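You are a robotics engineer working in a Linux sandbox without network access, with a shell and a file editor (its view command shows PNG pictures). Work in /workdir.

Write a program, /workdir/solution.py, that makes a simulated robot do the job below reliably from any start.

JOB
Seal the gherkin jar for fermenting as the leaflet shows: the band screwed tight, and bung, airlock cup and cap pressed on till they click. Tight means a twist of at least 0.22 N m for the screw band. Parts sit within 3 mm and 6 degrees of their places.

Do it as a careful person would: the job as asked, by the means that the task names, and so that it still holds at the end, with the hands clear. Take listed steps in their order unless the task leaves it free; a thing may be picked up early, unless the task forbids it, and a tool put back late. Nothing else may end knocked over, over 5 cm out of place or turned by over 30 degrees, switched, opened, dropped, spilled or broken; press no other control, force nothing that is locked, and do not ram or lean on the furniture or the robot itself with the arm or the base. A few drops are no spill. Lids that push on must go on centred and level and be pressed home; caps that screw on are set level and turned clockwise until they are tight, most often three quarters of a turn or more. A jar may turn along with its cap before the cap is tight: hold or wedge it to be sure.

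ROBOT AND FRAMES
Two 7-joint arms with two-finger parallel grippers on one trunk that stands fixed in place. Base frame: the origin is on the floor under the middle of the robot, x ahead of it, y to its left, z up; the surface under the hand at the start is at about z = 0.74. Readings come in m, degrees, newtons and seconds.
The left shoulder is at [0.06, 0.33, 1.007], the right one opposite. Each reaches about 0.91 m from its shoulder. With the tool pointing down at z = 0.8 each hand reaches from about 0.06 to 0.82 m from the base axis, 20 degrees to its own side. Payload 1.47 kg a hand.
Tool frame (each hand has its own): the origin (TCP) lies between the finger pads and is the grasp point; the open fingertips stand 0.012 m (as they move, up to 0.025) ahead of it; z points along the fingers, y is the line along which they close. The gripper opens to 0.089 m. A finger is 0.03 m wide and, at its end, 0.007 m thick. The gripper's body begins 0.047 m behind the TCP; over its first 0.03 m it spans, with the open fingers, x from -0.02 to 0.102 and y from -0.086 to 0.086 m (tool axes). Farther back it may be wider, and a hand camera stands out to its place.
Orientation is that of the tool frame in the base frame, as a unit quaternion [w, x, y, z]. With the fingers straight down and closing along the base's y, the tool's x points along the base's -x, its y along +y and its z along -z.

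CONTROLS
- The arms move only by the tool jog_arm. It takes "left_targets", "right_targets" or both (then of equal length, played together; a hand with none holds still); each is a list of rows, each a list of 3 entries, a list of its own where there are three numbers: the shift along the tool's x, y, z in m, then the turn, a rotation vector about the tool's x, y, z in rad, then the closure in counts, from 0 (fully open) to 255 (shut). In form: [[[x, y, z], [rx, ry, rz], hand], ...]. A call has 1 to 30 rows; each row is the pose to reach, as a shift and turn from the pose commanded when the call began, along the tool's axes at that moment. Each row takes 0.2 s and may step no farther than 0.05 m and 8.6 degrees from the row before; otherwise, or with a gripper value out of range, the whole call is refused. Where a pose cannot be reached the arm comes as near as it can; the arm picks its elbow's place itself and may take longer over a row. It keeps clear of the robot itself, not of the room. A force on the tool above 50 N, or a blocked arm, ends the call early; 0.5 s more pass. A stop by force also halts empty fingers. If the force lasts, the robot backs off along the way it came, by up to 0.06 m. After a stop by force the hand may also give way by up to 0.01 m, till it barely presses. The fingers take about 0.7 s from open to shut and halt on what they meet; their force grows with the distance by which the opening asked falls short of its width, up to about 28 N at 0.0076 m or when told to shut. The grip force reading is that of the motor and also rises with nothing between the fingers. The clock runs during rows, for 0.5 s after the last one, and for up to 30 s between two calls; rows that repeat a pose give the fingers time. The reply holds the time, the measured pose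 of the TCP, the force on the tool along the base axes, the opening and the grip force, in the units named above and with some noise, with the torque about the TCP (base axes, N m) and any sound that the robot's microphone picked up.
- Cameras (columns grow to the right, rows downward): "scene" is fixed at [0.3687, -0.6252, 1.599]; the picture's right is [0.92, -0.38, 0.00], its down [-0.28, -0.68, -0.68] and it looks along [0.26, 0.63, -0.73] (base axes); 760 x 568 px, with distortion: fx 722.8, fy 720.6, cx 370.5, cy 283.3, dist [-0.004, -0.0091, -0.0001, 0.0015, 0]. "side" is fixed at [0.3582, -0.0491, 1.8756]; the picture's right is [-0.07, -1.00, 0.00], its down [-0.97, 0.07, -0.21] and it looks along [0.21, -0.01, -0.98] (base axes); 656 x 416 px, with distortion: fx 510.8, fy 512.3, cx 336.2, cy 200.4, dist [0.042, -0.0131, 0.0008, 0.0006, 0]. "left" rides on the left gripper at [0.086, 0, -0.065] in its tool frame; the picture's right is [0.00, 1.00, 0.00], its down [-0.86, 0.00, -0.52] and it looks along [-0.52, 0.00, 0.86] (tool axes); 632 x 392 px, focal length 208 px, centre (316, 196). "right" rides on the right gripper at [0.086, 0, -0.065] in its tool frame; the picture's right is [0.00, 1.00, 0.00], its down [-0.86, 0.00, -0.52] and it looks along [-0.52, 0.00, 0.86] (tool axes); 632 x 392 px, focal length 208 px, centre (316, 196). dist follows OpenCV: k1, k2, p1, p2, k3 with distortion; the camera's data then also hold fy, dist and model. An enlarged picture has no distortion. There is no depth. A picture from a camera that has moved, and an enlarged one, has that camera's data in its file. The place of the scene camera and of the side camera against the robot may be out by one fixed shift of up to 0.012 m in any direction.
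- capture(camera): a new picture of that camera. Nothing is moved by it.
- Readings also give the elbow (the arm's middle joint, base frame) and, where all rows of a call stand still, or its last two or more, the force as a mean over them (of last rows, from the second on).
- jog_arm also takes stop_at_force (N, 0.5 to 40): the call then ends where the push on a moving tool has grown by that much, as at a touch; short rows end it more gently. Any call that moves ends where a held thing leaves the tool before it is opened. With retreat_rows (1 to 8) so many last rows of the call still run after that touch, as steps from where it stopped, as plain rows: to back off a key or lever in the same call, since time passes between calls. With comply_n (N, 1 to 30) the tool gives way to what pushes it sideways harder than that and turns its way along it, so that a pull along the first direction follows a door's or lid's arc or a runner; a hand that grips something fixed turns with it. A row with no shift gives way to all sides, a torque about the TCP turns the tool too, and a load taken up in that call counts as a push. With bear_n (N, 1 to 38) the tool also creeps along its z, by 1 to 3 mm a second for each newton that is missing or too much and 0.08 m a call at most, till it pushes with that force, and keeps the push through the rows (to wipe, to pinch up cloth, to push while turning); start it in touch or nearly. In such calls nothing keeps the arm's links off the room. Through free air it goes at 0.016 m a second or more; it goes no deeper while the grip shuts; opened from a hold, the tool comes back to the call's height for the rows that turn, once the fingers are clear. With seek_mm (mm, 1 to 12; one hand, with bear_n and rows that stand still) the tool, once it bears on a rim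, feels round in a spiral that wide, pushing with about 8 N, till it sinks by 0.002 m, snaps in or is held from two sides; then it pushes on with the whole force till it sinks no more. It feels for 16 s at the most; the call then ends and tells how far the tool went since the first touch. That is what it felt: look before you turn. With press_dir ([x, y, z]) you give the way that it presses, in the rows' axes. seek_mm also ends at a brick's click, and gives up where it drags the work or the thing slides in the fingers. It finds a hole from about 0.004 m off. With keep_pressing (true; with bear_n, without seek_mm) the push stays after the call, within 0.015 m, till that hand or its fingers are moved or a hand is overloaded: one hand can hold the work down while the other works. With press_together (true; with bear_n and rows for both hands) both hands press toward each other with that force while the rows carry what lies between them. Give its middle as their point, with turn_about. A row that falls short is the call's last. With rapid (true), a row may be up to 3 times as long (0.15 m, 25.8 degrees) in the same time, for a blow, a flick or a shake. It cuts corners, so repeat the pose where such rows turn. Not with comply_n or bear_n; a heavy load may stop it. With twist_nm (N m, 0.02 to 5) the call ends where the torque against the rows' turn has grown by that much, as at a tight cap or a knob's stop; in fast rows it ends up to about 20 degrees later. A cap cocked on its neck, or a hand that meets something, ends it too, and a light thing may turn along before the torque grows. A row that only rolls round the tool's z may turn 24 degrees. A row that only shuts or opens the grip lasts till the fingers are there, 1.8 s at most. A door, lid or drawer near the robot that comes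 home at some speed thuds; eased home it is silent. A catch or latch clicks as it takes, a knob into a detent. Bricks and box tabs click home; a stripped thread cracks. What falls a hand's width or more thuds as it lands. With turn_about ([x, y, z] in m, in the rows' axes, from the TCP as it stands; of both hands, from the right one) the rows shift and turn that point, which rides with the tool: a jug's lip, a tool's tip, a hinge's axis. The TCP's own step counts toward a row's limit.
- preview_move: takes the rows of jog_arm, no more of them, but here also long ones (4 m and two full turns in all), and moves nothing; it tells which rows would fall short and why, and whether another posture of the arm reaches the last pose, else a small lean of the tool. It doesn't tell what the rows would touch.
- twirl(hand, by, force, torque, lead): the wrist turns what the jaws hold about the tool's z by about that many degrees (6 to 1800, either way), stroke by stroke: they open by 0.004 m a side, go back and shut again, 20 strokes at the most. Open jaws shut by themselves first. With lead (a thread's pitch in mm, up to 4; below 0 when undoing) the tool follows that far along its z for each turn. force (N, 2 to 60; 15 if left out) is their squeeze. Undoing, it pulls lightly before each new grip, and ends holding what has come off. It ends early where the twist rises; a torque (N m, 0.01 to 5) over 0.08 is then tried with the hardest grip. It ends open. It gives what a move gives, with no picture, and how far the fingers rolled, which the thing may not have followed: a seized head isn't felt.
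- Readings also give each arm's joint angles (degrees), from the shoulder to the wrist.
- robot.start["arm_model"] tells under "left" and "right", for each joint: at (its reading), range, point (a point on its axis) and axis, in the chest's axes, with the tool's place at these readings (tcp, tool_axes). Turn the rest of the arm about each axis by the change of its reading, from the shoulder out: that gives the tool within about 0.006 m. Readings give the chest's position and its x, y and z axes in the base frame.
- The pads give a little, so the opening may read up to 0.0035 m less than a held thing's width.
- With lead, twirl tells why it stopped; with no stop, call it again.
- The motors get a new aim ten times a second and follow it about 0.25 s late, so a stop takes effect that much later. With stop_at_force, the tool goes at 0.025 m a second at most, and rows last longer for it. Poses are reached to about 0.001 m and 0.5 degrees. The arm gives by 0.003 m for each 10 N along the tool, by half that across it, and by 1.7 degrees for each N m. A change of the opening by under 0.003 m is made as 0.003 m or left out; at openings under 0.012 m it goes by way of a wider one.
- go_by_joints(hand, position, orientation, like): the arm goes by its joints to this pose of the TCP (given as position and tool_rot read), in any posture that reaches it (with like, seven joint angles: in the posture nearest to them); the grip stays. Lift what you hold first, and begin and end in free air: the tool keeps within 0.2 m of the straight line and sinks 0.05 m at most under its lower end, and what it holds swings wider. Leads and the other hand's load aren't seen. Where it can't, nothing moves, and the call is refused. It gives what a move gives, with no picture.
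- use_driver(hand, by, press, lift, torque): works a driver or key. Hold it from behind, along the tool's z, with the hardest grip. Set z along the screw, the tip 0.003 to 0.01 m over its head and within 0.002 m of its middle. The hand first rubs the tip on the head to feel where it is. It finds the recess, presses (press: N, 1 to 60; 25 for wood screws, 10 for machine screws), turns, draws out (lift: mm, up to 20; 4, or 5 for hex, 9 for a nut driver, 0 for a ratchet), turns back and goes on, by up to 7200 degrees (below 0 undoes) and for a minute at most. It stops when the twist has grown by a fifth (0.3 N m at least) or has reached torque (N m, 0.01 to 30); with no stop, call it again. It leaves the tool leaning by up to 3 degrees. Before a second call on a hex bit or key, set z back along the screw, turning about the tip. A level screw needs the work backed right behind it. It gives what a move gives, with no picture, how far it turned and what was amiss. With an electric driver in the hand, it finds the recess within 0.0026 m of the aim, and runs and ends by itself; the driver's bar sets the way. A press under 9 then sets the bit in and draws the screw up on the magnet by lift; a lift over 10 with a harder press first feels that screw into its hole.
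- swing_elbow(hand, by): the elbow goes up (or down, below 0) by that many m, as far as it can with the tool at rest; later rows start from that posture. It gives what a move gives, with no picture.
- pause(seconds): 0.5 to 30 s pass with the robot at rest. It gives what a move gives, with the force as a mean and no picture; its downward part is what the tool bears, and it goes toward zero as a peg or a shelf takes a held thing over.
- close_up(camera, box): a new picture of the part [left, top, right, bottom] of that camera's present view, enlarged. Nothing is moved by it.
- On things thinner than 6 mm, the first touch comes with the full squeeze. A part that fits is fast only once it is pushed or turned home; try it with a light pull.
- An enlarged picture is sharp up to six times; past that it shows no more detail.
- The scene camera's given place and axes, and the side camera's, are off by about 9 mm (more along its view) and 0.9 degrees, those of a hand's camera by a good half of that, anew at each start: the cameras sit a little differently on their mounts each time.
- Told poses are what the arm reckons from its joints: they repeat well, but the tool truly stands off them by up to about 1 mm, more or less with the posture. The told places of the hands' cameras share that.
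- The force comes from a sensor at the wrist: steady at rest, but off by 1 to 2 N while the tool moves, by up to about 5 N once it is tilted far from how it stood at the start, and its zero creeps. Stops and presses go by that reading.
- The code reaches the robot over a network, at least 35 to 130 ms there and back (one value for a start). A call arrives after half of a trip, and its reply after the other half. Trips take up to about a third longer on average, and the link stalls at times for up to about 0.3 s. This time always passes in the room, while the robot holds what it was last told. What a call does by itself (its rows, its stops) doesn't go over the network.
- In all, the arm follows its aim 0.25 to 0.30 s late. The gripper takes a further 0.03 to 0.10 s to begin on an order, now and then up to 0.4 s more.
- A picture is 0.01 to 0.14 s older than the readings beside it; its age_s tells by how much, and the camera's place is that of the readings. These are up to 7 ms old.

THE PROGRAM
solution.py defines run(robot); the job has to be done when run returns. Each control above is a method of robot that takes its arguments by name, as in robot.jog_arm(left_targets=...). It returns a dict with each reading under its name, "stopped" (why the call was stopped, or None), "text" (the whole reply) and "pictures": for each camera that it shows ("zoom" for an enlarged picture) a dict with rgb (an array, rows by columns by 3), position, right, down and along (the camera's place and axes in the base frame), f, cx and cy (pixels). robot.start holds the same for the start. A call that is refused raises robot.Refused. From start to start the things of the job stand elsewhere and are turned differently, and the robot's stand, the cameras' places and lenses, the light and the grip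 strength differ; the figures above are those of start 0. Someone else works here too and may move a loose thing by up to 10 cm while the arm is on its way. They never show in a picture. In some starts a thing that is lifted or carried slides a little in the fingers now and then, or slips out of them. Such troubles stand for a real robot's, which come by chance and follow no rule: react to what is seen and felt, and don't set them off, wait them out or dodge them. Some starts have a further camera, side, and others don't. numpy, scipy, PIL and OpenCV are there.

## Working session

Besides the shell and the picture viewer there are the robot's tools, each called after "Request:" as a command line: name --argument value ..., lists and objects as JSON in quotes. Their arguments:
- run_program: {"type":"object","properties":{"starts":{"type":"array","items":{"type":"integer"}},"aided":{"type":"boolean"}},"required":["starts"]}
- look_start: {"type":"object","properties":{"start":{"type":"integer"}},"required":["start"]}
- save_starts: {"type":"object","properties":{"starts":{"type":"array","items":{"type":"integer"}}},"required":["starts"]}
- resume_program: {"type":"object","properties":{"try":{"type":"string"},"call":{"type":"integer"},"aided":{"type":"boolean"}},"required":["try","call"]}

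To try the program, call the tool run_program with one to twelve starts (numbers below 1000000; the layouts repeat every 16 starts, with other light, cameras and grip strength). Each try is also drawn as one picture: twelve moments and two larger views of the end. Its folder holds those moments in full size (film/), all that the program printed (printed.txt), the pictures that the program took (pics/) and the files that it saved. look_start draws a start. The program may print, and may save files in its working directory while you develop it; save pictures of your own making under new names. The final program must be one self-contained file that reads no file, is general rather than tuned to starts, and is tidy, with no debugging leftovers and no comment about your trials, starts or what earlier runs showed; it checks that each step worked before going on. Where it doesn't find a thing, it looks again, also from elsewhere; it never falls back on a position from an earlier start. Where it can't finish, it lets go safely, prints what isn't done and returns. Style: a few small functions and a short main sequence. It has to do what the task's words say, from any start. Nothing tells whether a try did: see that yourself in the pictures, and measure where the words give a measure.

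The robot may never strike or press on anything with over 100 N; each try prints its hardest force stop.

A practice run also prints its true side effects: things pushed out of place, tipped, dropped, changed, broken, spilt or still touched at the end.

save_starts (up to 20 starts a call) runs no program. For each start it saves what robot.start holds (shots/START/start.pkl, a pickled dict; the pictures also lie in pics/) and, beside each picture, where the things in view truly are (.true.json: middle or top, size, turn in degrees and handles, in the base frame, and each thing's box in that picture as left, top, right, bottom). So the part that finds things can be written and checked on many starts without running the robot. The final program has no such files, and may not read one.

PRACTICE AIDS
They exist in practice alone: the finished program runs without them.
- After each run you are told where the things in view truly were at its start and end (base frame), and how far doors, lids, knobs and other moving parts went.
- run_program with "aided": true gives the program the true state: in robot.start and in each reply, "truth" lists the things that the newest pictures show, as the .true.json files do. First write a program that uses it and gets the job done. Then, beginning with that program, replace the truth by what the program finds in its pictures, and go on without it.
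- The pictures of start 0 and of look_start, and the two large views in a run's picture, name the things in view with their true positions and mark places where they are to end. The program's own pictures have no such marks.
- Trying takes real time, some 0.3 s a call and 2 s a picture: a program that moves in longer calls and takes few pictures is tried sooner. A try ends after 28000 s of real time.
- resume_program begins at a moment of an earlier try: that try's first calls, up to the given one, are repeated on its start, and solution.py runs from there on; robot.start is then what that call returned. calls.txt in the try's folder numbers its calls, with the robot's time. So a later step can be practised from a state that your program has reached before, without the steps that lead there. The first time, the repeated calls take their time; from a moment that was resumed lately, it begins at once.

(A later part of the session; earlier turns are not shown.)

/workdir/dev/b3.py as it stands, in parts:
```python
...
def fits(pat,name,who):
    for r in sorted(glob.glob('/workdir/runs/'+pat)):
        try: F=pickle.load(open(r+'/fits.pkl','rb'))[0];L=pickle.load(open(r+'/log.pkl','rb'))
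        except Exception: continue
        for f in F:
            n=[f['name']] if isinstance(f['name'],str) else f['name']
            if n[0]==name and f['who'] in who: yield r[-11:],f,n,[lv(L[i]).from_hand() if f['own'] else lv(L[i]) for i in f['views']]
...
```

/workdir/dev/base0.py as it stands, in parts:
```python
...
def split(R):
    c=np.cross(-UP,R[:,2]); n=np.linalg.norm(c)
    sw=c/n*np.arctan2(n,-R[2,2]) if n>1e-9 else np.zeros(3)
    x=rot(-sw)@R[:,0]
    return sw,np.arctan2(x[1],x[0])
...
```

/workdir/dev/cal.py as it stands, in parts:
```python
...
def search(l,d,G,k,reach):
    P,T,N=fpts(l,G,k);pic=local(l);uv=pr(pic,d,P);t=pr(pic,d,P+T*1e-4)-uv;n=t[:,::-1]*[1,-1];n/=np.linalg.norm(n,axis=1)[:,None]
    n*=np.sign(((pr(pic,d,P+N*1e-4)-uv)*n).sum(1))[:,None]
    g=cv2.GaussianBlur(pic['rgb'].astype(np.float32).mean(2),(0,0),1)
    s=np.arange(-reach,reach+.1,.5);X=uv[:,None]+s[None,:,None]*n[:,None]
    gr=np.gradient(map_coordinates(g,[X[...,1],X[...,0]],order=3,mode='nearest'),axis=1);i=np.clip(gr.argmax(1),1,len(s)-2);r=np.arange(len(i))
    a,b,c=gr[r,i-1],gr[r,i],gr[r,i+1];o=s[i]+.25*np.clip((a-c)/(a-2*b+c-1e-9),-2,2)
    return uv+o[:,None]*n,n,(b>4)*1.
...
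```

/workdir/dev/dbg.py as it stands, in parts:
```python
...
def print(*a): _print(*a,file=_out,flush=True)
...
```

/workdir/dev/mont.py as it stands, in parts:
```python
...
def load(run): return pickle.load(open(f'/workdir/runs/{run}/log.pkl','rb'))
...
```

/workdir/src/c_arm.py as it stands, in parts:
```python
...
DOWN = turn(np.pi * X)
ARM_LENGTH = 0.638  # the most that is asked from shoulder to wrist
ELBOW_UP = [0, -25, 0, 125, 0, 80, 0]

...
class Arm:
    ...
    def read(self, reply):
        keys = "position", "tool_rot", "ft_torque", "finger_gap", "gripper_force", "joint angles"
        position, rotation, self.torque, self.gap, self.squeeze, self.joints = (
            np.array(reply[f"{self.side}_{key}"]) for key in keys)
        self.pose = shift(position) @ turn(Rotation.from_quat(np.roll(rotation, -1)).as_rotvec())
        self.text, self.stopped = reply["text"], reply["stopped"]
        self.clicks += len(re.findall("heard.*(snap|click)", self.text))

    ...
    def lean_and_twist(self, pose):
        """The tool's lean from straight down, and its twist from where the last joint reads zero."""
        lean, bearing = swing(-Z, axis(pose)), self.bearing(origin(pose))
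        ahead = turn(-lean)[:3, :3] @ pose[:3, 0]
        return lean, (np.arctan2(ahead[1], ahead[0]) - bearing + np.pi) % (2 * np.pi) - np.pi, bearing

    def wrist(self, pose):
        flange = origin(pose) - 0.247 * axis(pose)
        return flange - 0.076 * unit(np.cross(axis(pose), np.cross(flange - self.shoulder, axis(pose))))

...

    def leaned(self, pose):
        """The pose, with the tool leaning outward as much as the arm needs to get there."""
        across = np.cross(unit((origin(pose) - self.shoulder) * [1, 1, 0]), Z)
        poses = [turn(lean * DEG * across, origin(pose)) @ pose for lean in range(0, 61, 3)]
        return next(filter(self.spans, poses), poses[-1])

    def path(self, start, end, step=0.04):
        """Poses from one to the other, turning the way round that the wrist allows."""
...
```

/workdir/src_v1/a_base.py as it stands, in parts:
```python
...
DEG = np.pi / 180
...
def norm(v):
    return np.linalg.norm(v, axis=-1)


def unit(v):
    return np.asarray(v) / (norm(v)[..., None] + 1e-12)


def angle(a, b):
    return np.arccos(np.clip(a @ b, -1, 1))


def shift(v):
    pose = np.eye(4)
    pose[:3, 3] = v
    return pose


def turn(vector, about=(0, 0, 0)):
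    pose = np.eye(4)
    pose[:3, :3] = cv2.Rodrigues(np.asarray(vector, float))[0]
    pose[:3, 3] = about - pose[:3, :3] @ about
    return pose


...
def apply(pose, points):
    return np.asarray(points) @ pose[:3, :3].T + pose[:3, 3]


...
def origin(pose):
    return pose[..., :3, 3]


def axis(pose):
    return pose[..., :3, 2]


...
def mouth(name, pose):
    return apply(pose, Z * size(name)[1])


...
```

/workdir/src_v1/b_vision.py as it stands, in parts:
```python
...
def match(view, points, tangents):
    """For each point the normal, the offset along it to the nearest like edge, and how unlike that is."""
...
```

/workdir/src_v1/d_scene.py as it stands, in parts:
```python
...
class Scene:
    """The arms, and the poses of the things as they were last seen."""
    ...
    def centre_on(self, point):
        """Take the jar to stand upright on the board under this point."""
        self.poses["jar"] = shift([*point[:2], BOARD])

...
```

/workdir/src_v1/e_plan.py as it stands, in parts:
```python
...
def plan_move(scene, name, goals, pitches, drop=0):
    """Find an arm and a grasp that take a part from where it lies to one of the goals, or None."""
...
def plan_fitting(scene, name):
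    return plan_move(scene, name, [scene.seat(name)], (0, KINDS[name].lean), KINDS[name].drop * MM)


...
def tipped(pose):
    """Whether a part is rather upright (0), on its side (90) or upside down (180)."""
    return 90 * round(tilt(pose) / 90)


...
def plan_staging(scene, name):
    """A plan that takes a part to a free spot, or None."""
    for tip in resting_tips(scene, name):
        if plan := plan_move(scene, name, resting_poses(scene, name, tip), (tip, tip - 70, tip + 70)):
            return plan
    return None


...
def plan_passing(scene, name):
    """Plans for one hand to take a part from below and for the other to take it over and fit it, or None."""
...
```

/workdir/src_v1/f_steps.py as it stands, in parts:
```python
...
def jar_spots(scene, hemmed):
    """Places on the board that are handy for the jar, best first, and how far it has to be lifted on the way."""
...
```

```bash
cd /workdir && echo 3029; grep -n POSTURE runs/073_start3029/out.txt | head; awk '$0 ~ /./' runs/073_start3029/calls.txt | cut -c1-200 | awk '{print}' | grep -nE ' (27[0-9]|28[0-9]|29[0-9])\.' | head -40; head -5 runs/073_start3029/calls.txt | cut -c1-200; echo 3017; cut -c1-230 runs/073_start3017/out.txt | sed -n 1,95p
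```

```text
3029
180:180 271.1 s jog_arm
181:181 273.5 s jog_arm
182:182 275.1 s jog_arm
183:183 275.9 s jog_arm
184:184 276.6 s jog_arm
185:185 279.2 s jog_arm
186:186 280.4 s jog_arm
187:187 281.8 s jog_arm
188:188 281.8 s close_up
189:189 284.0 s jog_arm
190:190 286.2 s go_by_joints
191:191 293.7 s jog_arm
192:192 294.2 s jog_arm
193:193 294.3 s capture
194:194 294.3 s capture
195:195 295.4 s pause
196:196 296.4 s jog_arm
197:197 297.4 s pause
198:198 298.4 s jog_arm
1 1.1 s pause
2 2.1 s pause
3 5.3 s go_by_joints
4 8.5 s go_by_joints
5 10.2 s jog_arm
3017
  #14 inspect jar [682.9 -16.1 829.5] d [-0.2 -1.1  3.4] tilt 0.4 da 0.6 sh 0.71 0.6s
  #16 inspect cap [ 501.4 -254.2  746.3] d [ 0.  0. -0.] tilt 0.6 da 0.1 sh 0.90 0.7s
  #18 inspect bell [ 737.3 -304.2  777.8] d [ 0.1 -0.   0.1] tilt 0.1 da 0.1 sh 0.72 0.5s
  #20 inspect bung [ 535.6 -372.7  748.2] d [ 0.  -0.2 -0.1] tilt 178.4 da 3.0 sh 0.68 0.5s
  #22 inspect cup [670.2 152.9 769.3] d [-1.3  1.3 -0.1] tilt 90.2 da 3.3 sh 0.73 0.9s
  #24 inspect weight [514.9 271.  755.4] d [-0.   0.1 -0.2] tilt 30.6 da 0.3 sh 0.60 0.6s
  #26 inspect weight [667.4 -30.2 886.4] d [-0.1  0.  -0. ] tilt 19.7 da 3.9 sh 0.43 0.8s
  flipped weight 11 32 0.53
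  #34 inspect weight [513.5 271.3 760.4] d [ 0.  -0.4 -1.5] tilt 33.2 da 6.3 sh 0.70 0.7s
  #36 inspect seal [492.5 170.8 745. ] d [-0.1 -0.1  0.5] tilt 0.3 da 0.6 sh 0.82 0.7s
  #38 inspect band [794.5 211.1 761.7] d [-0.  0.  0.] tilt 24.7 da 0.0 sh 0.86 0.8s
  #40 inspect lid [802.9 -31.3 757.5] d [-0.7 -1.1  3.6] tilt 31.4 da 0.7 sh 0.88 0.7s
== weight state 0 t 183.6
PLAN jar ((0, 60),) right pitch 10 w 57 hold [-23.3  -0.  152.4] to [ 0.61 -0.01  0.75] lean/twist [(10, 3), (10, 0)] 0.4s
  #42 sight jar [682.9 -16.3 829.7] d [-0.1 -0.2  0.2] tilt 0.4 da 0.0 sh 0.74 0.3s
206 grip r [679.1 -18.5 908.7] F [ 1.5 -1.2 -0.1] T [ 0.12  0.   -0.02] gap 0.0524 27.9 []
  #44 sight jar [614.4 -11.1 829. ] d [0.4 0.3 0. ] tilt 0.2 da 0.2 sh 0.71 0.6s
PLAN weight ((0, 10), 0.0) left pitch 0 w 14 hold [ 0.  -0.  42.3] to [ 0.61 -0.01  0.88] lean/twist [(33, 2), (0, 2)] 0.8s
  #46 sight jar [614.1 -11.5 829.6] d [-0.  -0.3  0.6] tilt 0.0 da 0.0 sh 0.75 0.3s
  #48 sight weight [513.4 270.5 759.3] d [-0.1 -0.8 -1.1] tilt 33.1 da 0.6 sh 0.97 0.9s
255 grip l [496.7 269.8 784.9] F [-0.2 -0.7  0.1] T [ 0.04 -0.02  0.05] gap 0.0139 20.9 []
  #50 check_hold weight [-0.5  0.  30.5] d [-0.5  0.  -0.3] tilt 179.8 da 0.2 sh 0.95 0.2s
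264 move<carry left -51.9 l [367.5 400.  868.1] F [ 0.2 -0.1  0.3] T [-0.01  0.03  0.  ] gap 0.0048 0.0 ['heard: thud', 'stopped in row 8 (left hand): the held thing left the tool']
   TRUE [('weight', [0.365, 0.409, 0.752], 0.0, 136), ('jar', [0.614, -0.011, 0.829], 167.0, 0)]
weight: the left arm was stopped in row 8 (left hand): the held thing left the tool; the commanded pose is now the measured one
  #51 sightings jar [615.5 -10.5 828.6] d [ 1.4  1.  -0.4] tilt 0.3 da 0.3 sh 0.72 0.6s
  #53 sightings weight [515.7 266.6 764.9] d [ 2.3 -4.   5.6] tilt 24.8 da 8.4 sh 0.11 0.9s
  POSTURE 314 l [-29 -98 -18 167  -6  72 -20] 1.0158 [0.23 0.46 1.06]
  #61 inspect weight [364.9 409.8 748.8] d [ 0.8 -0.2 -0.6] tilt 135.3 da 3.0 sh 0.63 0.6s
== weight state 1 t 315.5
PLAN weight ((0, 10), 0.0) None 0.0s
PASS weight None 0.4s
PLAN weight ((0, -70, 70),) None 0.0s
PLAN weight ((180, 110, 250),) left pitch 170 w 39 hold [ 1.1  0.  16.6] to [0.45 0.03 0.76] lean/twist [(35, 59), (10, -2)] 0.3s
  POSTURE 326 l [-39   5   6 140  28  62  23] 1.294 [0.36 0.43 0.82]
  #63 sight weight [365.1 409.2 752.5] d [ 0.2 -0.5  3.7] tilt 138.4 da 3.3 sh 0.94 0.7s
339 grip l [368.2 423.7 776.4] F [0.  0.  0.4] T [0.01 0.   0.01] gap 0.0379 27.4 []
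  #65 check_hold weight [ 0.5  0.1 27.5] d [ 1.4  0.1 -0.4] tilt 11.5 da 1.5 sh 0.94 0.3s
  #66 check_hold weight [ 0.4  0.  28. ] d [-0.1 -0.1  0.5] tilt 10.9 da 0.6 sh 0.95 0.2s
354 touch<set_down left 4.8 l [446.   34.  779.8] F [ 0.1 -0.4  0.7] T [0.05 0.02 0.03] gap 0.0379 26.8 ['stopped in row 28 (left hand): touch']
  #67 sightings weight [450.4  30.4 749.8] d [ 0.1  0.1 -2.6] tilt 179.4 da 0.6 sh 0.70 0.7s
PLAN weight ((0, 10), 0.0) None 0.0s
PASS weight None 0.3s
PLAN jar ((0, 60),) right pitch 0 w 57 hold [  0.   -0.  151.8] to [ 0.64 -0.1   0.75] lean/twist [(0, 0), (0, -1)] 0.2s
  #69 sight jar [614.6 -11.  829.7] d [-0.6 -0.2  0.7] tilt 0.0 da 0.0 sh 0.79 0.3s
383 grip r [615.1 -10.7 906.6] F [ 1.5 -0.6 -0.1] T [ 0.16  0.04 -0.02] gap 0.0524 28.3 []
  #71 sight jar [ 644.2 -101.3  829.7] d [0.2 0.2 0.7] tilt 0.3 da 0.3 sh 0.77 0.6s
  #73 sightings weight [450.1  30.9 751.5] d [-0.3  0.5  1.8] tilt 178.5 da 2.1 sh 0.76 0.7s
PLAN weight ((0, 10), 0.0) None 0.0s
PASS weight None 0.2s
PLAN weight ((0, -70, 70),) None 0.0s
PLAN weight ((180, 110, 250),) right pitch 180 w 39 hold [ 0.   0.  11.3] to [ 0.47 -0.1   0.76] lean/twist [(1, -3), (0, 1)] 0.2s
  #75 sight weight [455.4  36.  741.4] d [  5.4   5.1 -10.1] tilt 173.8 da 7.0 sh 0.09 0.7s
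   TRUE [('weight', [0.503, 0.007, 0.752], -112.0, 136), ('jar', [0.643, -0.102, 0.829], 157.0, 0)]
weight: the weight isn't where it should be
  #77 sightings jar [ 645.4 -101.6  828.4] d [ 1.6 -0.2 -0.6] tilt 0.3 da 0.3 sh 0.70 0.6s
  #79 sightings weight [445.8  27.4 755.8] d [-4.3 -3.5  4.3] tilt 176.3 da 4.6 sh 0.08 0.7s
  #87 inspect weight [504.    5.5 750.8] d [0.  0.  0.1] tilt 134.3 da 0.2 sh 0.77 0.5s
== weight state 2 t 481.2
PLAN jar ((0, 60),) right pitch 0 w 57 hold [  0.   -0.  151.8] to [ 0.58 -0.06  0.75] lean/twist [(0, -1), (0, 2)] 0.2s
  #89 sight jar [ 644.1 -101.5  829.2] d [-1.3  0.1  0.8] tilt 0.3 da 0.0 sh 0.78 0.4s
504 grip r [ 644.2 -101.5  905.6] F [0.9 1.8 0.2] T [-0.1  0.   0. ] gap 0.0524 27.7 []
  #91 sight jar [584.4 -56.7 829.5] d [ 0.4 -0.2  0.5] tilt 0.2 da 0.2 sh 0.76 0.6s
PLAN weight ((0, 10), 0.0) None 0.0s
PASS weight None 0.3s
PLAN weight ((0, -70, 70),) None 0.1s
PLAN weight ((90, 20, 160),) right pitch 130 w 39 hold [ 1.1  0.  16.1] to [0.45 0.06 0.76] lean/twist [(17, 132), (40, 134)] 0.9s
  #93 sight weight [502.9   6.8 752.4] d [-1.1  1.3  1.5] tilt 134.7 da 1.9 sh 0.94 0.7s
540 grip r [499.8  13.4 775.2] F [ 0.4 -0.4  0. ] T [ 0.02  0.03 -0.01] gap 0.0384 27.3 []
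  #95 check_hold weight [-8.  -0.  23.3] d [-0.3 -0.  -0.2] tilt 50.7 da 0.7 sh 0.95 0.2s
  #96 check_hold weight [-8.1  0.  23.5] d [-0.   0.   0.2] tilt 49.6 da 1.2 sh 0.96 0.3s
552 touch<set_down left 3.8 r [438.7  59.6 771.9] F [-0.5 -0.4  0. ] T [ 0.06 -0.07  0.05] gap 0.0384 27.8 ['stopped in row 29 (right hand): touch']
  #97 sightings weight [459.6  59.8 758.7] d [-0.5  0.2 -0.5] tilt 89.6 da 0.5 sh 0.68 0.7s
PLAN weight ((0, 10), 0.0) None 0.0s
PASS weight None 0.3s
PLAN jar ((0, 60),) right pitch 10 w 57 hold [-23.3  -0.  152.4] to [ 0.64 -0.1   0.75] lean/twist [(10, 3), (10, -1)] 0.4s
  #99 sight jar [584.4 -56.8 829.2] d [-0.2  0.   0.2] tilt 0.0 da 0.0 sh 0.70 0.3s
587 grip r [581.2 -58.6 908.2] F [ 0.6 -0.9  0.2] T [0.28 0.06 0.  ] gap 0.0524 28.3 []
  #101 sight jar [ 645.2 -101.4  829.8] d [1.2 0.  0.8] tilt 0.3 da 0.3 sh 0.70 0.4s
  #103 sightings weight [459.6  59.8 759.2] d [-0.   0.   0.5] tilt 89.8 da 0.1 sh 0.69 0.7s
PLAN weight ((0, 10), 0.0) None 0.0s
PASS weight None 0.3s
PLAN weight ((0, -70, 70),) left pitch 60 w 14 hold [-26.3  -0.   31.6] to [0.45 0.02 0.74] lean/twist [(30, 32), (60, 50)] 0.1s
  #105 sight weight [459.6  59.9 760.1] d [-0.   0.1  1. ] tilt 89.8 da 0.1 sh 0.95 0.6s
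632 grip l [486.3  60.5 774.3] F [ 0.2 -0.2  0.5] T [ 0.04 -0.03  0.  ] gap 0.0137 19.3 []
  #107 check_hold weight [-15.8  -0.   25.6] d [ 0.5 -0.  -0.3] tilt 120.5 da 0.5 sh 0.92 0.2s
  #108 check_hold weight [-15.7  -0.   25.5] d [ 0.2  0.  -0.1] tilt 120.6 da 0.1 sh 0.96 0.2s
645 touch<set_down left 5.4 l [437.2  17.3 779.4] F [ 0.1 -0.6  0.5] T [0.03 0.02 0.1 ] gap 0.0137 19.8 ['stopped in row 27 (left hand): touch']
  #109 sightings weight [451.3  21.2 750.9] d [ 0.5  1.3 -2. ] tilt 0.6 da 0.9 sh 0.78 0.8s
PLAN weight ((0, 10), 0.0) right pitch 0 w 14 hold [ 0.  -0.  42.3] to [ 0.65 -0.1   0.88] lean/twist [(1, -2), (0, -1)] 0.8s
  #111 sight jar [ 644.8 -102.   828.5] d [-0.3 -0.2 -0.5] tilt 0.0 da 0.0 sh 0.74 0.3s
  #113 sight weight [450.2  21.2 750.5] d [-1.2  0.  -0.4] tilt 0.6 da 0.0 sh 0.92 0.3s
691 grip r [450.   21.1 780.8] F [-0.3 -0.5  0.2] T [ 0.08 -0.05  0.  ] gap 0.0137 18.1 []
  #115 check_hold weight [ 0.5 -0.1 29.2] d [ 0.5 -0.1 -1.7] tilt 179.9 da 0.1 sh 0.96 0.2s
  #116 check_hold weight [ 0.6 -0.1 29.1] d [ 0.1 -0.  -0. ] tilt 179.9 da 0.2 sh 0.97 0.3s
```

View /workdir/runs/073_start3029/film.png

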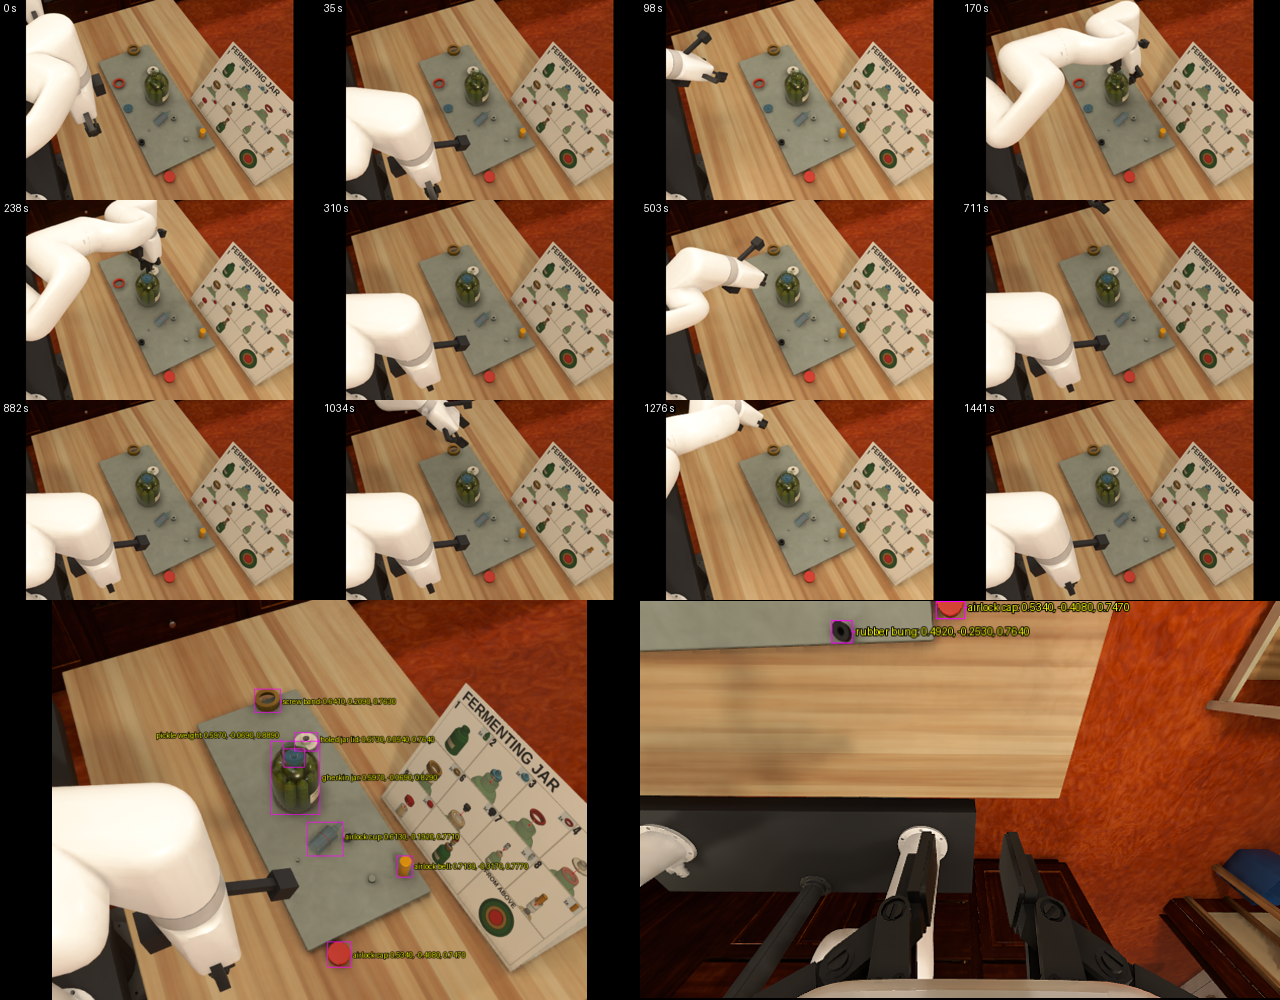

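```bash
cd /workdir && ls dev; python - <<'E'
import glob,re
for run in ('053','054','065','073'):
    tot=0;n=0
    for d in sorted(glob.glob(f'runs/{run}_start*')):
        L=[l.split()[-1] for l in open(d+'/calls.txt')]
        k=sum(1 for i in range(3,len(L)) if L[i]=='go_by_joints' and L[i-1]=='jog_arm' and L[i-2]=='close_up')
        tot+=k;n+=1
    print(run,n,'detours',tot)
E
for f in runs/065*/out.txt runs/073*/out.txt; do grep -H "left the tool'" $f | cut -c1-130; done
python - <<'E'
import pickle,numpy as np,glob
np.set_printoptions(precision=4,suppress=True)
d=pickle.load(open(sorted(glob.glob('/workdir/shots/*/start.pkl'))[0],'rb'))
m=d['arm_model'];print(m.keys()); print(m['left'])
E
```

```text
aims.py
b1.py
b2.py
b3.py
b4.py
base0.py
bello.py
bells.py
boards.pkl
cal.pkl
cal.py
cal2.pkl
cal2.py
dbg.py
e1.py
e2.py
e3.py
e4.py
e5.py
e6.py
e7.py
e8.py
ends.py
f1.pkl
f1.py
f2.pkl
f2.py
f3.py
g1.py
g2.py
g3.py
g4.py
g5.py
holds.py
j1.py
j2.py
j3.py
jolt.sh
last.py
lib.py
map.py
mont.py
p0.py
p1.py
p2.py
p3.py
p4.py
p5.py
p6.py
pick.py
prof.py
q0.py
q1.py
qs.py
sec.sh
show.py
st1.py
st2.py
st3.py
sub.py
sv.py
tr.sh
x0.py
x1.py
x2.py
x3.py
x4.py
x5.py
x6.py
x7.py
x8.py
x9.py
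053 12 detours 83
054 12 detours 76
065 12 detours 90
073 12 detours 162
runs/065_start1017/out.txt:226 move<carry left -106.8 l [370.2 397.  813.2] F [-0.1 -0.5  0.1] T [ 0.07 -0.04  0.  ] gap 0.0053 0.
runs/065_start1017/out.txt:1136 slide_bell<slide_bell left -8.7 r [ 606.7  -13.4 1024.8] F [ 2.2 -0.9 -0.1] T [0.19 0.23 0.23] gap
runs/065_start1017/out.txt:1162 slide_bell<slide_bell left -7.9 r [ 608.   -13.9 1025.6] F [ 2.  -0.8 -0.4] T [0.19 0.18 0.19] gap
runs/065_start1017/out.txt:1187 slide_bell<slide_bell left -7.5 r [ 608.4  -15.3 1026. ] F [ 2.  -0.9 -0.2] T [0.18 0.2  0.19] gap
runs/065_start1017/out.txt:1211 slide_bell<slide_bell left 0.1 r [ 606.8  -10.6 1020. ] F [ 2.2 -1.2  0.6] T [0.15 0.23 0.17] gap 
runs/065_start1017/out.txt:1238 slide_bell<slide_bell left -8.4 r [ 607.6  -13.4 1025.1] F [ 2.  -0.9 -0.4] T [0.19 0.19 0.2 ] gap
runs/065_start1017/out.txt:1294 slide_bell<slide_bell left -9.1 r [ 606.5  -13.3 1024.6] F [ 2.2 -0.9 -0.4] T [0.19 0.19 0.2 ] gap
runs/065_start116/out.txt:283 move<carry left -117.3 l [493.  191.8 840.4] F [-1.1  0.2 -1.4] T [-0.09 -0.12  0.07] gap 0.0046 0.0
runs/065_start116/out.txt:562 move<carry left -164.7 l [677.7 209.9 799.7] F [-0.3  0.2  0.1] T [-0.02 -0.02  0.03] gap 0.0509 0.0
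runs/065_start136/out.txt:280 move<take left 0.3 l [515.    7.7 820.1] F [ 0.3 -0.5  0.1] T [ 0.07  0.07 -0.03] gap 0.0031 0.1 ['s
runs/065_start2006/out.txt:860 slide_bell<slide_bell left -8.3 l [ 585.2   43.6 1025.6] F [-0.6  0.6 -0.2] T [-0.08 -0.09 -0.08] g
runs/065_start2006/out.txt:880 slide_bell<slide_bell left 2.9 l [ 585.1   44.8 1020.3] F [-0.2  0.3  0.2] T [-0.02 -0.04 -0.02] ga
runs/065_start2006/out.txt:881 slide_bell<slide_bell left 0.0 l [ 585.6   44.  1020.3] F [-0.7 -0.1  0.1] T [ 0.   -0.11  0.04] ga
runs/065_start2006/out.txt:909 slide_bell<slide_bell left -8.5 l [ 585.5   42.2 1025.3] F [-0.6  0.3 -0.5] T [-0.05 -0.13 -0.03] g
runs/065_start2006/out.txt:934 slide_bell<slide_bell left -8.4 l [ 586.2   43.1 1025.3] F [-0.6  0.6 -0.2] T [-0.07 -0.09 -0.06] g
runs/065_start3005/out.txt:751 move<take left 0.4 r [578.1   0.1 819.2] F [ 0.7  0.2 -0.2] T [0.   0.12 0.04] gap 0.0249 0.0 ['sto
runs/065_start3012/out.txt:238 move<move_jar left 13.5 l [610.5  33.1 929.3] F [ 0.  -0.6  0.5] T [ 0.09 -0.01  0.03] gap 0.0364 0
runs/065_start73/out.txt:1066 slide_bell<slide_bell left -8.2 r [ 611.6  -12.8 1024.6] F [ 0.4  0.4 -0.1] T [-0.05  0.06 -0.02] ga
runs/073_start122/out.txt:516 move<carry left -117.6 l [691.1  92.7 845.6] F [-0.4 -0.1 -0.4] T [ 0.02 -0.09  0.01] gap 0.0485 0.1
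runs/073_start3017/out.txt:264 move<carry left -51.9 l [367.5 400.  868.1] F [ 0.2 -0.1  0.3] T [-0.01  0.03  0.  ] gap 0.0048 0.0
runs/073_start3017/out.txt:761 move<carry left 110.7 r [ 350.7 -429.5 1080.7] F [-0.1 -0.3  0.4] T [ 0.05 -0.03  0.  ] gap 0.0036 
runs/073_start3022/out.txt:296 move<carry left -73.3 l [434.2 299.  820. ] F [-0.5 -0.1  0.1] T [ 0.02 -0.06  0.  ] gap 0.0045 0.1
runs/073_start3029/out.txt:294 move<carry left 23.5 r [553.3 -95.  980.3] F [0.7 0.6 1.2] T [-0.13  0.19 -0.02] gap 0.0032 0.1 ['h
dict_keys(['left', 'right'])
{'at': [66.39, -21.21, -36.42, 115.08, -12.53, 82.47, -146.44], 'range': [[-175.0, 175.0], [-116.0, 118.0], [-175.0, 175.0], [-3.0, 181.0], [-175.0, 175.0], [-95.0, 178.0], [-175.0, 175.0]], 'point': [[0.06, 0.33, 0.0], [0.06, 0.33, 0.0], [0.0175, 0.4271, 0.2732], [0.0619, 0.4035, 0.2884], [0.3624, 0.2244, 0.3184], [0.3624, 0.2244, 0.3184], [0.4258, 0.1825, 0.2214]], 'axis': [[0.0, 0.0, -1.0], [0.9163, 0.4005, 0.0], [0.1449, -0.3315, -0.9323], [0.5157, 0.8294, -0.2148], [-0.8263, 0.5477, 0.1315], [0.5526, 0.8335, 0.0002], [0.0002, -0.0004, 1.0]], 'slides': [False, False, False, False, False, False, False], 'tcp': [0.4257, 0.1825, 0.0716], 'tool_axes': [[-1.0, -0.0004, 0.0002], [-0.0004, 1.0, 0.0004], [-0.0002, 0.0004, -1.0]]}
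```

```bash
cd /workdir && cat > dev/detours.py <<'E'
import glob,re,sys
from collections import Counter
for run in sys.argv[1:]:
    tot=Counter();det=Counter()
    for d in sorted(glob.glob(f'runs/{run}_start*')):
        C=[(float(l.split()[1]),l.split()[-1]) for l in open(d+'/calls.txt')]
        L=open(d+'/out.txt').read().split('\n');plan=''
        for i,l in enumerate(L):
            if l.startswith(('PLAN','PASS')) and 'None' not in l: plan=l
            m=re.match(r'(\d+) grip (.) (\[.*?\])',l)
            if m:
                nxt=[x for x in L[i+1:i+4] if 'POSTURE' not in x]
                if nxt and 'check_hold' in nxt[0]:
                    n=nxt[0].split()[2];t=int(m[1]);tot[n]+=1
                    k=next(k for k,(tt,c) in enumerate(C) if tt>t-.6 and c=='close_up')
                    if C[k][0]<t+3 and C[k+2][1]=='go_by_joints':
                        det[n]+=1;print(d[5:],n,m[2],m[3],plan[:4],re.search(r'pitch \d+',plan)[0],plan.split('lean/twist')[-1][:26])
    print(run,'takes',dict(tot),'detours',dict(det))
E
python dev/detours.py 065 073
```

```text
065_start1017 weight l [496. 271. 786.] PLAN pitch 0  [(34, -2), (0, 2)] 0.3s
065_start1017 seal r [472.7 180.5 773.5] PLAN pitch 40  [(40, -1), (40, -2)] 1.0s
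065_start129 seal r [418.4 132.5 774.6] PLAN pitch 40  [(39, -3), (40, 1)] 0.5s
065_start136 weight l [497.3 396.7 782.5] PLAN pitch 0  [(48, 3), (0, 1)] 0.7s
065_start2006 seal l [599.1 325.1 789.5] PLAN pitch 40  [(40, 1), (40, -3)] 0.4s
065_start3003 seal l [580.3 300.6 786.9] PLAN pitch 40  [(39, 3), (40, 1)] 0.3s
065_start73 weight l [495.6 270.7 784.1] PLAN pitch 0  [(33, -2), (0, 1)] 0.3s
065_start73 seal r [472.2 178.9 772.8] PLAN pitch 40  [(40, -1), (40, -2)] 0.5s
065 takes {'weight': 13, 'seal': 13, 'lid': 14, 'band': 14, 'bung': 10, 'cup': 13, 'bell': 13, 'cap': 12} detours {'weight': 3, 'seal': 5}
073_start1017 weight l [495.5 270.1 785.5] PLAN pitch 0  [(34, -2), (0, 2)] 0.7s
073_start1017 seal r [472.3 180.6 774.1] PLAN pitch 40  [(40, -1), (40, -2)] 1.6s
073_start2006 seal l [598.5 322.9 788.5] PLAN pitch 40  [(39, 0), (40, -3)] 1.1s
073_start3017 weight l [496.7 269.8 784.9] PLAN pitch 0  [(33, 2), (0, 2)] 0.8s
073_start3017 seal r [473.2 180.  773.5] PLAN pitch 40  [(40, -1), (40, -3)] 0.8s
073_start3019 seal l [580.4 301.7 786.8] PLAN pitch 40  [(40, 3), (40, 1)] 0.5s
073_start3020 seal r [ 564.4 -135.7  788.7] PLAN pitch 40  [(40, 9), (40, 4)] 0.7s
073_start3022 seal l [592.2 279.3 788. ] PLAN pitch 40  [(39, -5), (40, 1)] 0.6s
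073_start3027 seal r [424.8 224.5 772.9] PLAN pitch 40  [(40, 3), (40, 1)] 0.8s
073_start3029 seal r [491.2  64.7 786.4] PLAN pitch 40  [(40, -2), (40, 2)] 1.5s
073_start3031 seal r [550.6 174.1 787.5] PLAN pitch 40  [(40, 4), (40, -3)] 1.0s
073 takes {'weight': 17, 'seal': 12, 'lid': 10, 'band': 11, 'bung': 10, 'cup': 10, 'bell': 11, 'cap': 9} detours {'weight': 2, 'seal': 9}
```

```bash
cd /workdir && rm -rf src_v2 && cp -r src src_v2 && python - <<'E'
import re
p='src/c_arm.py';s=open(p).read()
s=s.replace('''ARM_LENGTH = 0.638  # the most that is asked from shoulder to wrist
''','''UPPER_ARM, LOWER_ARM = 0.2977, 0.3512
ARM_LENGTH = 0.638  # the most that is asked from shoulder to wrist
''')
s=s.replace('''    def leaned(self, pose):''','''    def is_cramped(self, pose):
        """Whether the wrist comes so near to the shoulder's axis that the arm would wind round it."""
        return norm((self.wrist(pose) - self.shoulder)[:2]) < 0.13

    def bend(self, pose):
        """Degrees by which the tool points below the forearm's line when the elbow is up."""
        reach = self.wrist(pose) - self.shoulder
        corner = np.arccos(min((LOWER_ARM ** 2 + reach @ reach - UPPER_ARM ** 2) / (2 * LOWER_ARM * norm(reach)), 1))
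        below = apply(turn((corner + 102.75 * DEG) * unit(np.cross(Z, reach))), unit(reach))
        return 90 - angle(axis(pose), below) / DEG

    def leaned(self, pose):''')
open(p,'w').write(s)
E
cat > dev/plans.py <<'E'
import sys,glob,pickle,re,importlib.util,os,numpy as np
from multiprocessing import Pool
def load(d):
    src=''.join(open(f).read() for f in sorted(glob.glob(f'/workdir/{d}/*.py')));f=f'/tmp/m_{d}.py';open(f,'w').write(src)
    sp=importlib.util.spec_from_file_location('m_'+d,f);m=importlib.util.module_from_spec(sp);sys.modules['m_'+d]=m;sp.loader.exec_module(m)
    m.Arm.update=lambda s:None;m.in_reach=lambda s,p:True
    return m
M=[load('src_v2'),load('src')];N=M[1]
def scene(m,d):
    S=m.Scene(None);S.board,S.leaflet,S.poses,S.stack=d['board'],d['leaflet'],dict(d['poses']),list(d['stack']);return S
def pd(p):
    if p is None: return 'None'
    a=N.Arm(None,p.arm.side)
    return f"{p.arm.side[0]} p{p.pitch} w{p.width*1e3:.0f} h{(N.origin(p.hold)*1e3).round().astype(int)} "+' '.join(f"L{N.norm(a.lean_and_twist(h)[0])/N.DEG:.0f}/T{a.lean_and_twist(h)[1]/N.DEG:.0f}/B{a.bend(h):.0f}" for h in (p.take,p.put))
def job(run):
    out=[];states=pickle.load(open(run+'/fits.pkl','rb'))[1]
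    for i,d in enumerate(states):
        n=next(p for p in N.PARTS if p not in d['stack'])
        if n not in d['poses']: continue
        r=[]
        for m in M:
            S=scene(m,d)
            if n=='weight' and i+1<len(states):
                if i==0:
                    sp=m.jar_spots(S,None);r.append('jar '+pd(m.plan_move(S,'jar',[m.shift(sp[0][0])],(0,60))))
                S.poses['jar']=states[i+1]['poses']['jar']
            S.centre_on(m.mouth('jar',S.poses['jar']))
            p=m.plan_fitting(S,n)
            if p: r.append(pd(p));continue
            pp=m.tipped(S.poses[n]) and n!='cup' and m.plan_passing(S,n)
            r.append('PASS '+' + '.join(map(pd,pp)) if pp else 'STAGE '+pd(m.plan_staging(S,n)))
        h=len(r)//2
        for a,b in zip(r[:h],r[h:]):
            low=min([int(x) for x in re.findall(r'B(-?\d+)',a)[:1 if n=='cup' or 'PASS' in a else 2]] or [-99])
            if a!=b or low<12: out.append(f"{run[5:]}({int(run.split('start')[1])%16}) {n}: {a}"+(f"\n{'':>26}-> {b}" if a!=b else ''))
    return out
if __name__=='__main__':
    runs={}
    for r in sorted(glob.glob('runs/*_start*')):
        if os.path.exists(r+'/fits.pkl') and r[5:8]>='045' and len(pickle.load(open(r+'/fits.pkl','rb'))[1])>=8: runs.setdefault(int(r.split('start')[1])%16,[]).append(r)
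    k=int(sys.argv[1]) if len(sys.argv)>1 else 1
    with Pool(os.cpu_count()) as P:
        for o in P.map(job,[r for l in sorted(runs) for r in runs[l][-k:]]): print('\n'.join(o))
    print(sorted(runs))
E
nproc; time python dev/plans.py
```

```text
2
073_start128(0) seal: l p40 w10 h[-17  21  29] L39/T-3/B-31 L40/T-5/B-1
073_start128(0) seal: l p40 w10 h[-17  21  29] L40/T-33/B-8 L40/T-5/B-1
073_start128(0) cap: l p0 w40 h[ 0  0 25] L28/T46/B-4 L0/T-3/B79
065_start129(1) seal: r p40 w10 h[-17  21  29] L39/T-3/B-23 L40/T1/B-2
065_start3010(2) seal: l p40 w10 h[-17  21  29] L30/T-138/B34 L40/T-3/B-0
065_start3010(2) cap: l p0 w40 h[ 0  0 23] L38/T43/B-2 L0/T-1/B79
073_start3027(3) weight: jar l p40 w57 h[-89   0 117] L26/T3/B38 L40/T-4/B-1
073_start3027(3) seal: r p40 w10 h[-17  21  29] L40/T3/B-15 L40/T1/B-1
065_start3012(4) seal: l p40 w10 h[-17  21  29] L24/T-135/B39 L40/T-0/B-1
052_start133(5) seal: r p40 w10 h[-17  21  29] L40/T-3/B-23 L40/T2/B-1
073_start2006(6) seal: l p40 w10 h[-17  21  29] L39/T0/B-27 L40/T-3/B-0
073_start3031(7) seal: r p40 w10 h[-17  21  29] L40/T4/B-8 L40/T-3/B1
065_start136(8) weight: l p0 w14 h[ 0  0 42] L48/T3/B-53 L0/T1/B61
065_start136(8) seal: l p40 w10 h[-17  21  29] L9/T-136/B45 L40/T-1/B-3
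065_start136(8) seal: l p40 w10 h[-17  21  29] L8/T-139/B29 L40/T-2/B-3
073_start1017(9) weight: l p0 w14 h[ 0  0 42] L34/T-2/B-26 L0/T2/B71
073_start1017(9) seal: r p40 w10 h[-17  21  29] L40/T-1/B-16 L40/T-2/B2
073_start1017(9) lid: STAGE l p60 w24 h[-25   0  30] L35/T3/B28 L60/T47/B-17
073_start1017(9) band: STAGE l p40 w60 h[-15   0  23] L17/T1/B41 L40/T-4/B-38
073_start122(10) seal: r p40 w10 h[-17  21  29] L68/T-51/B-19 L40/T1/B2
073_start3019(11) seal: l p40 w10 h[-17  21  29] L40/T3/B-30 L40/T1/B-2
073_start3019(11) lid: STAGE None
073_start3020(12) seal: r p40 w10 h[-17  21  29] L40/T9/B-26 L40/T4/B2
065_start3005(13) seal: l p40 w10 h[-17  21  29] L39/T49/B4 L40/T-0/B-2
073_start3022(14) seal: l p40 w10 h[-17  21  29] L39/T-5/B-27 L40/T1/B5
073_start3022(14) seal: l p40 w10 h[-17  21  29] L40/T-2/B-62 L40/T1/B5
073_start3022(14) seal: l p40 w10 h[-17  21  29] L39/T-2/B-60 L40/T1/B5
073_start3022(14) seal: l p40 w10 h[-17  21  29] L40/T-2/B-61 L40/T1/B5
073_start3022(14) seal: l p40 w10 h[-17  21  29] L39/T-2/B-59 L40/T1/B4
073_start3022(14) seal: l p40 w10 h[-17  21  29] L40/T-2/B-63 L40/T1/B5
073_start3022(14) seal: l p40 w10 h[-17  21  29] L40/T-2/B-63 L40/T1/B5
073_start3022(14) seal: l p40 w10 h[-17  21  29] L40/T-2/B-62 L40/T1/B5
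065_start3007(15) seal: l p40 w10 h[-17  21  29] L40/T75/B26 L40/T2/B-4
[0, 1, 2, 3, 4, 5, 6, 7, 8, 9, 10, 11, 12, 13, 14, 15]
real	3m14.469s
user	5m48.858s
sys	0m0.632s
```

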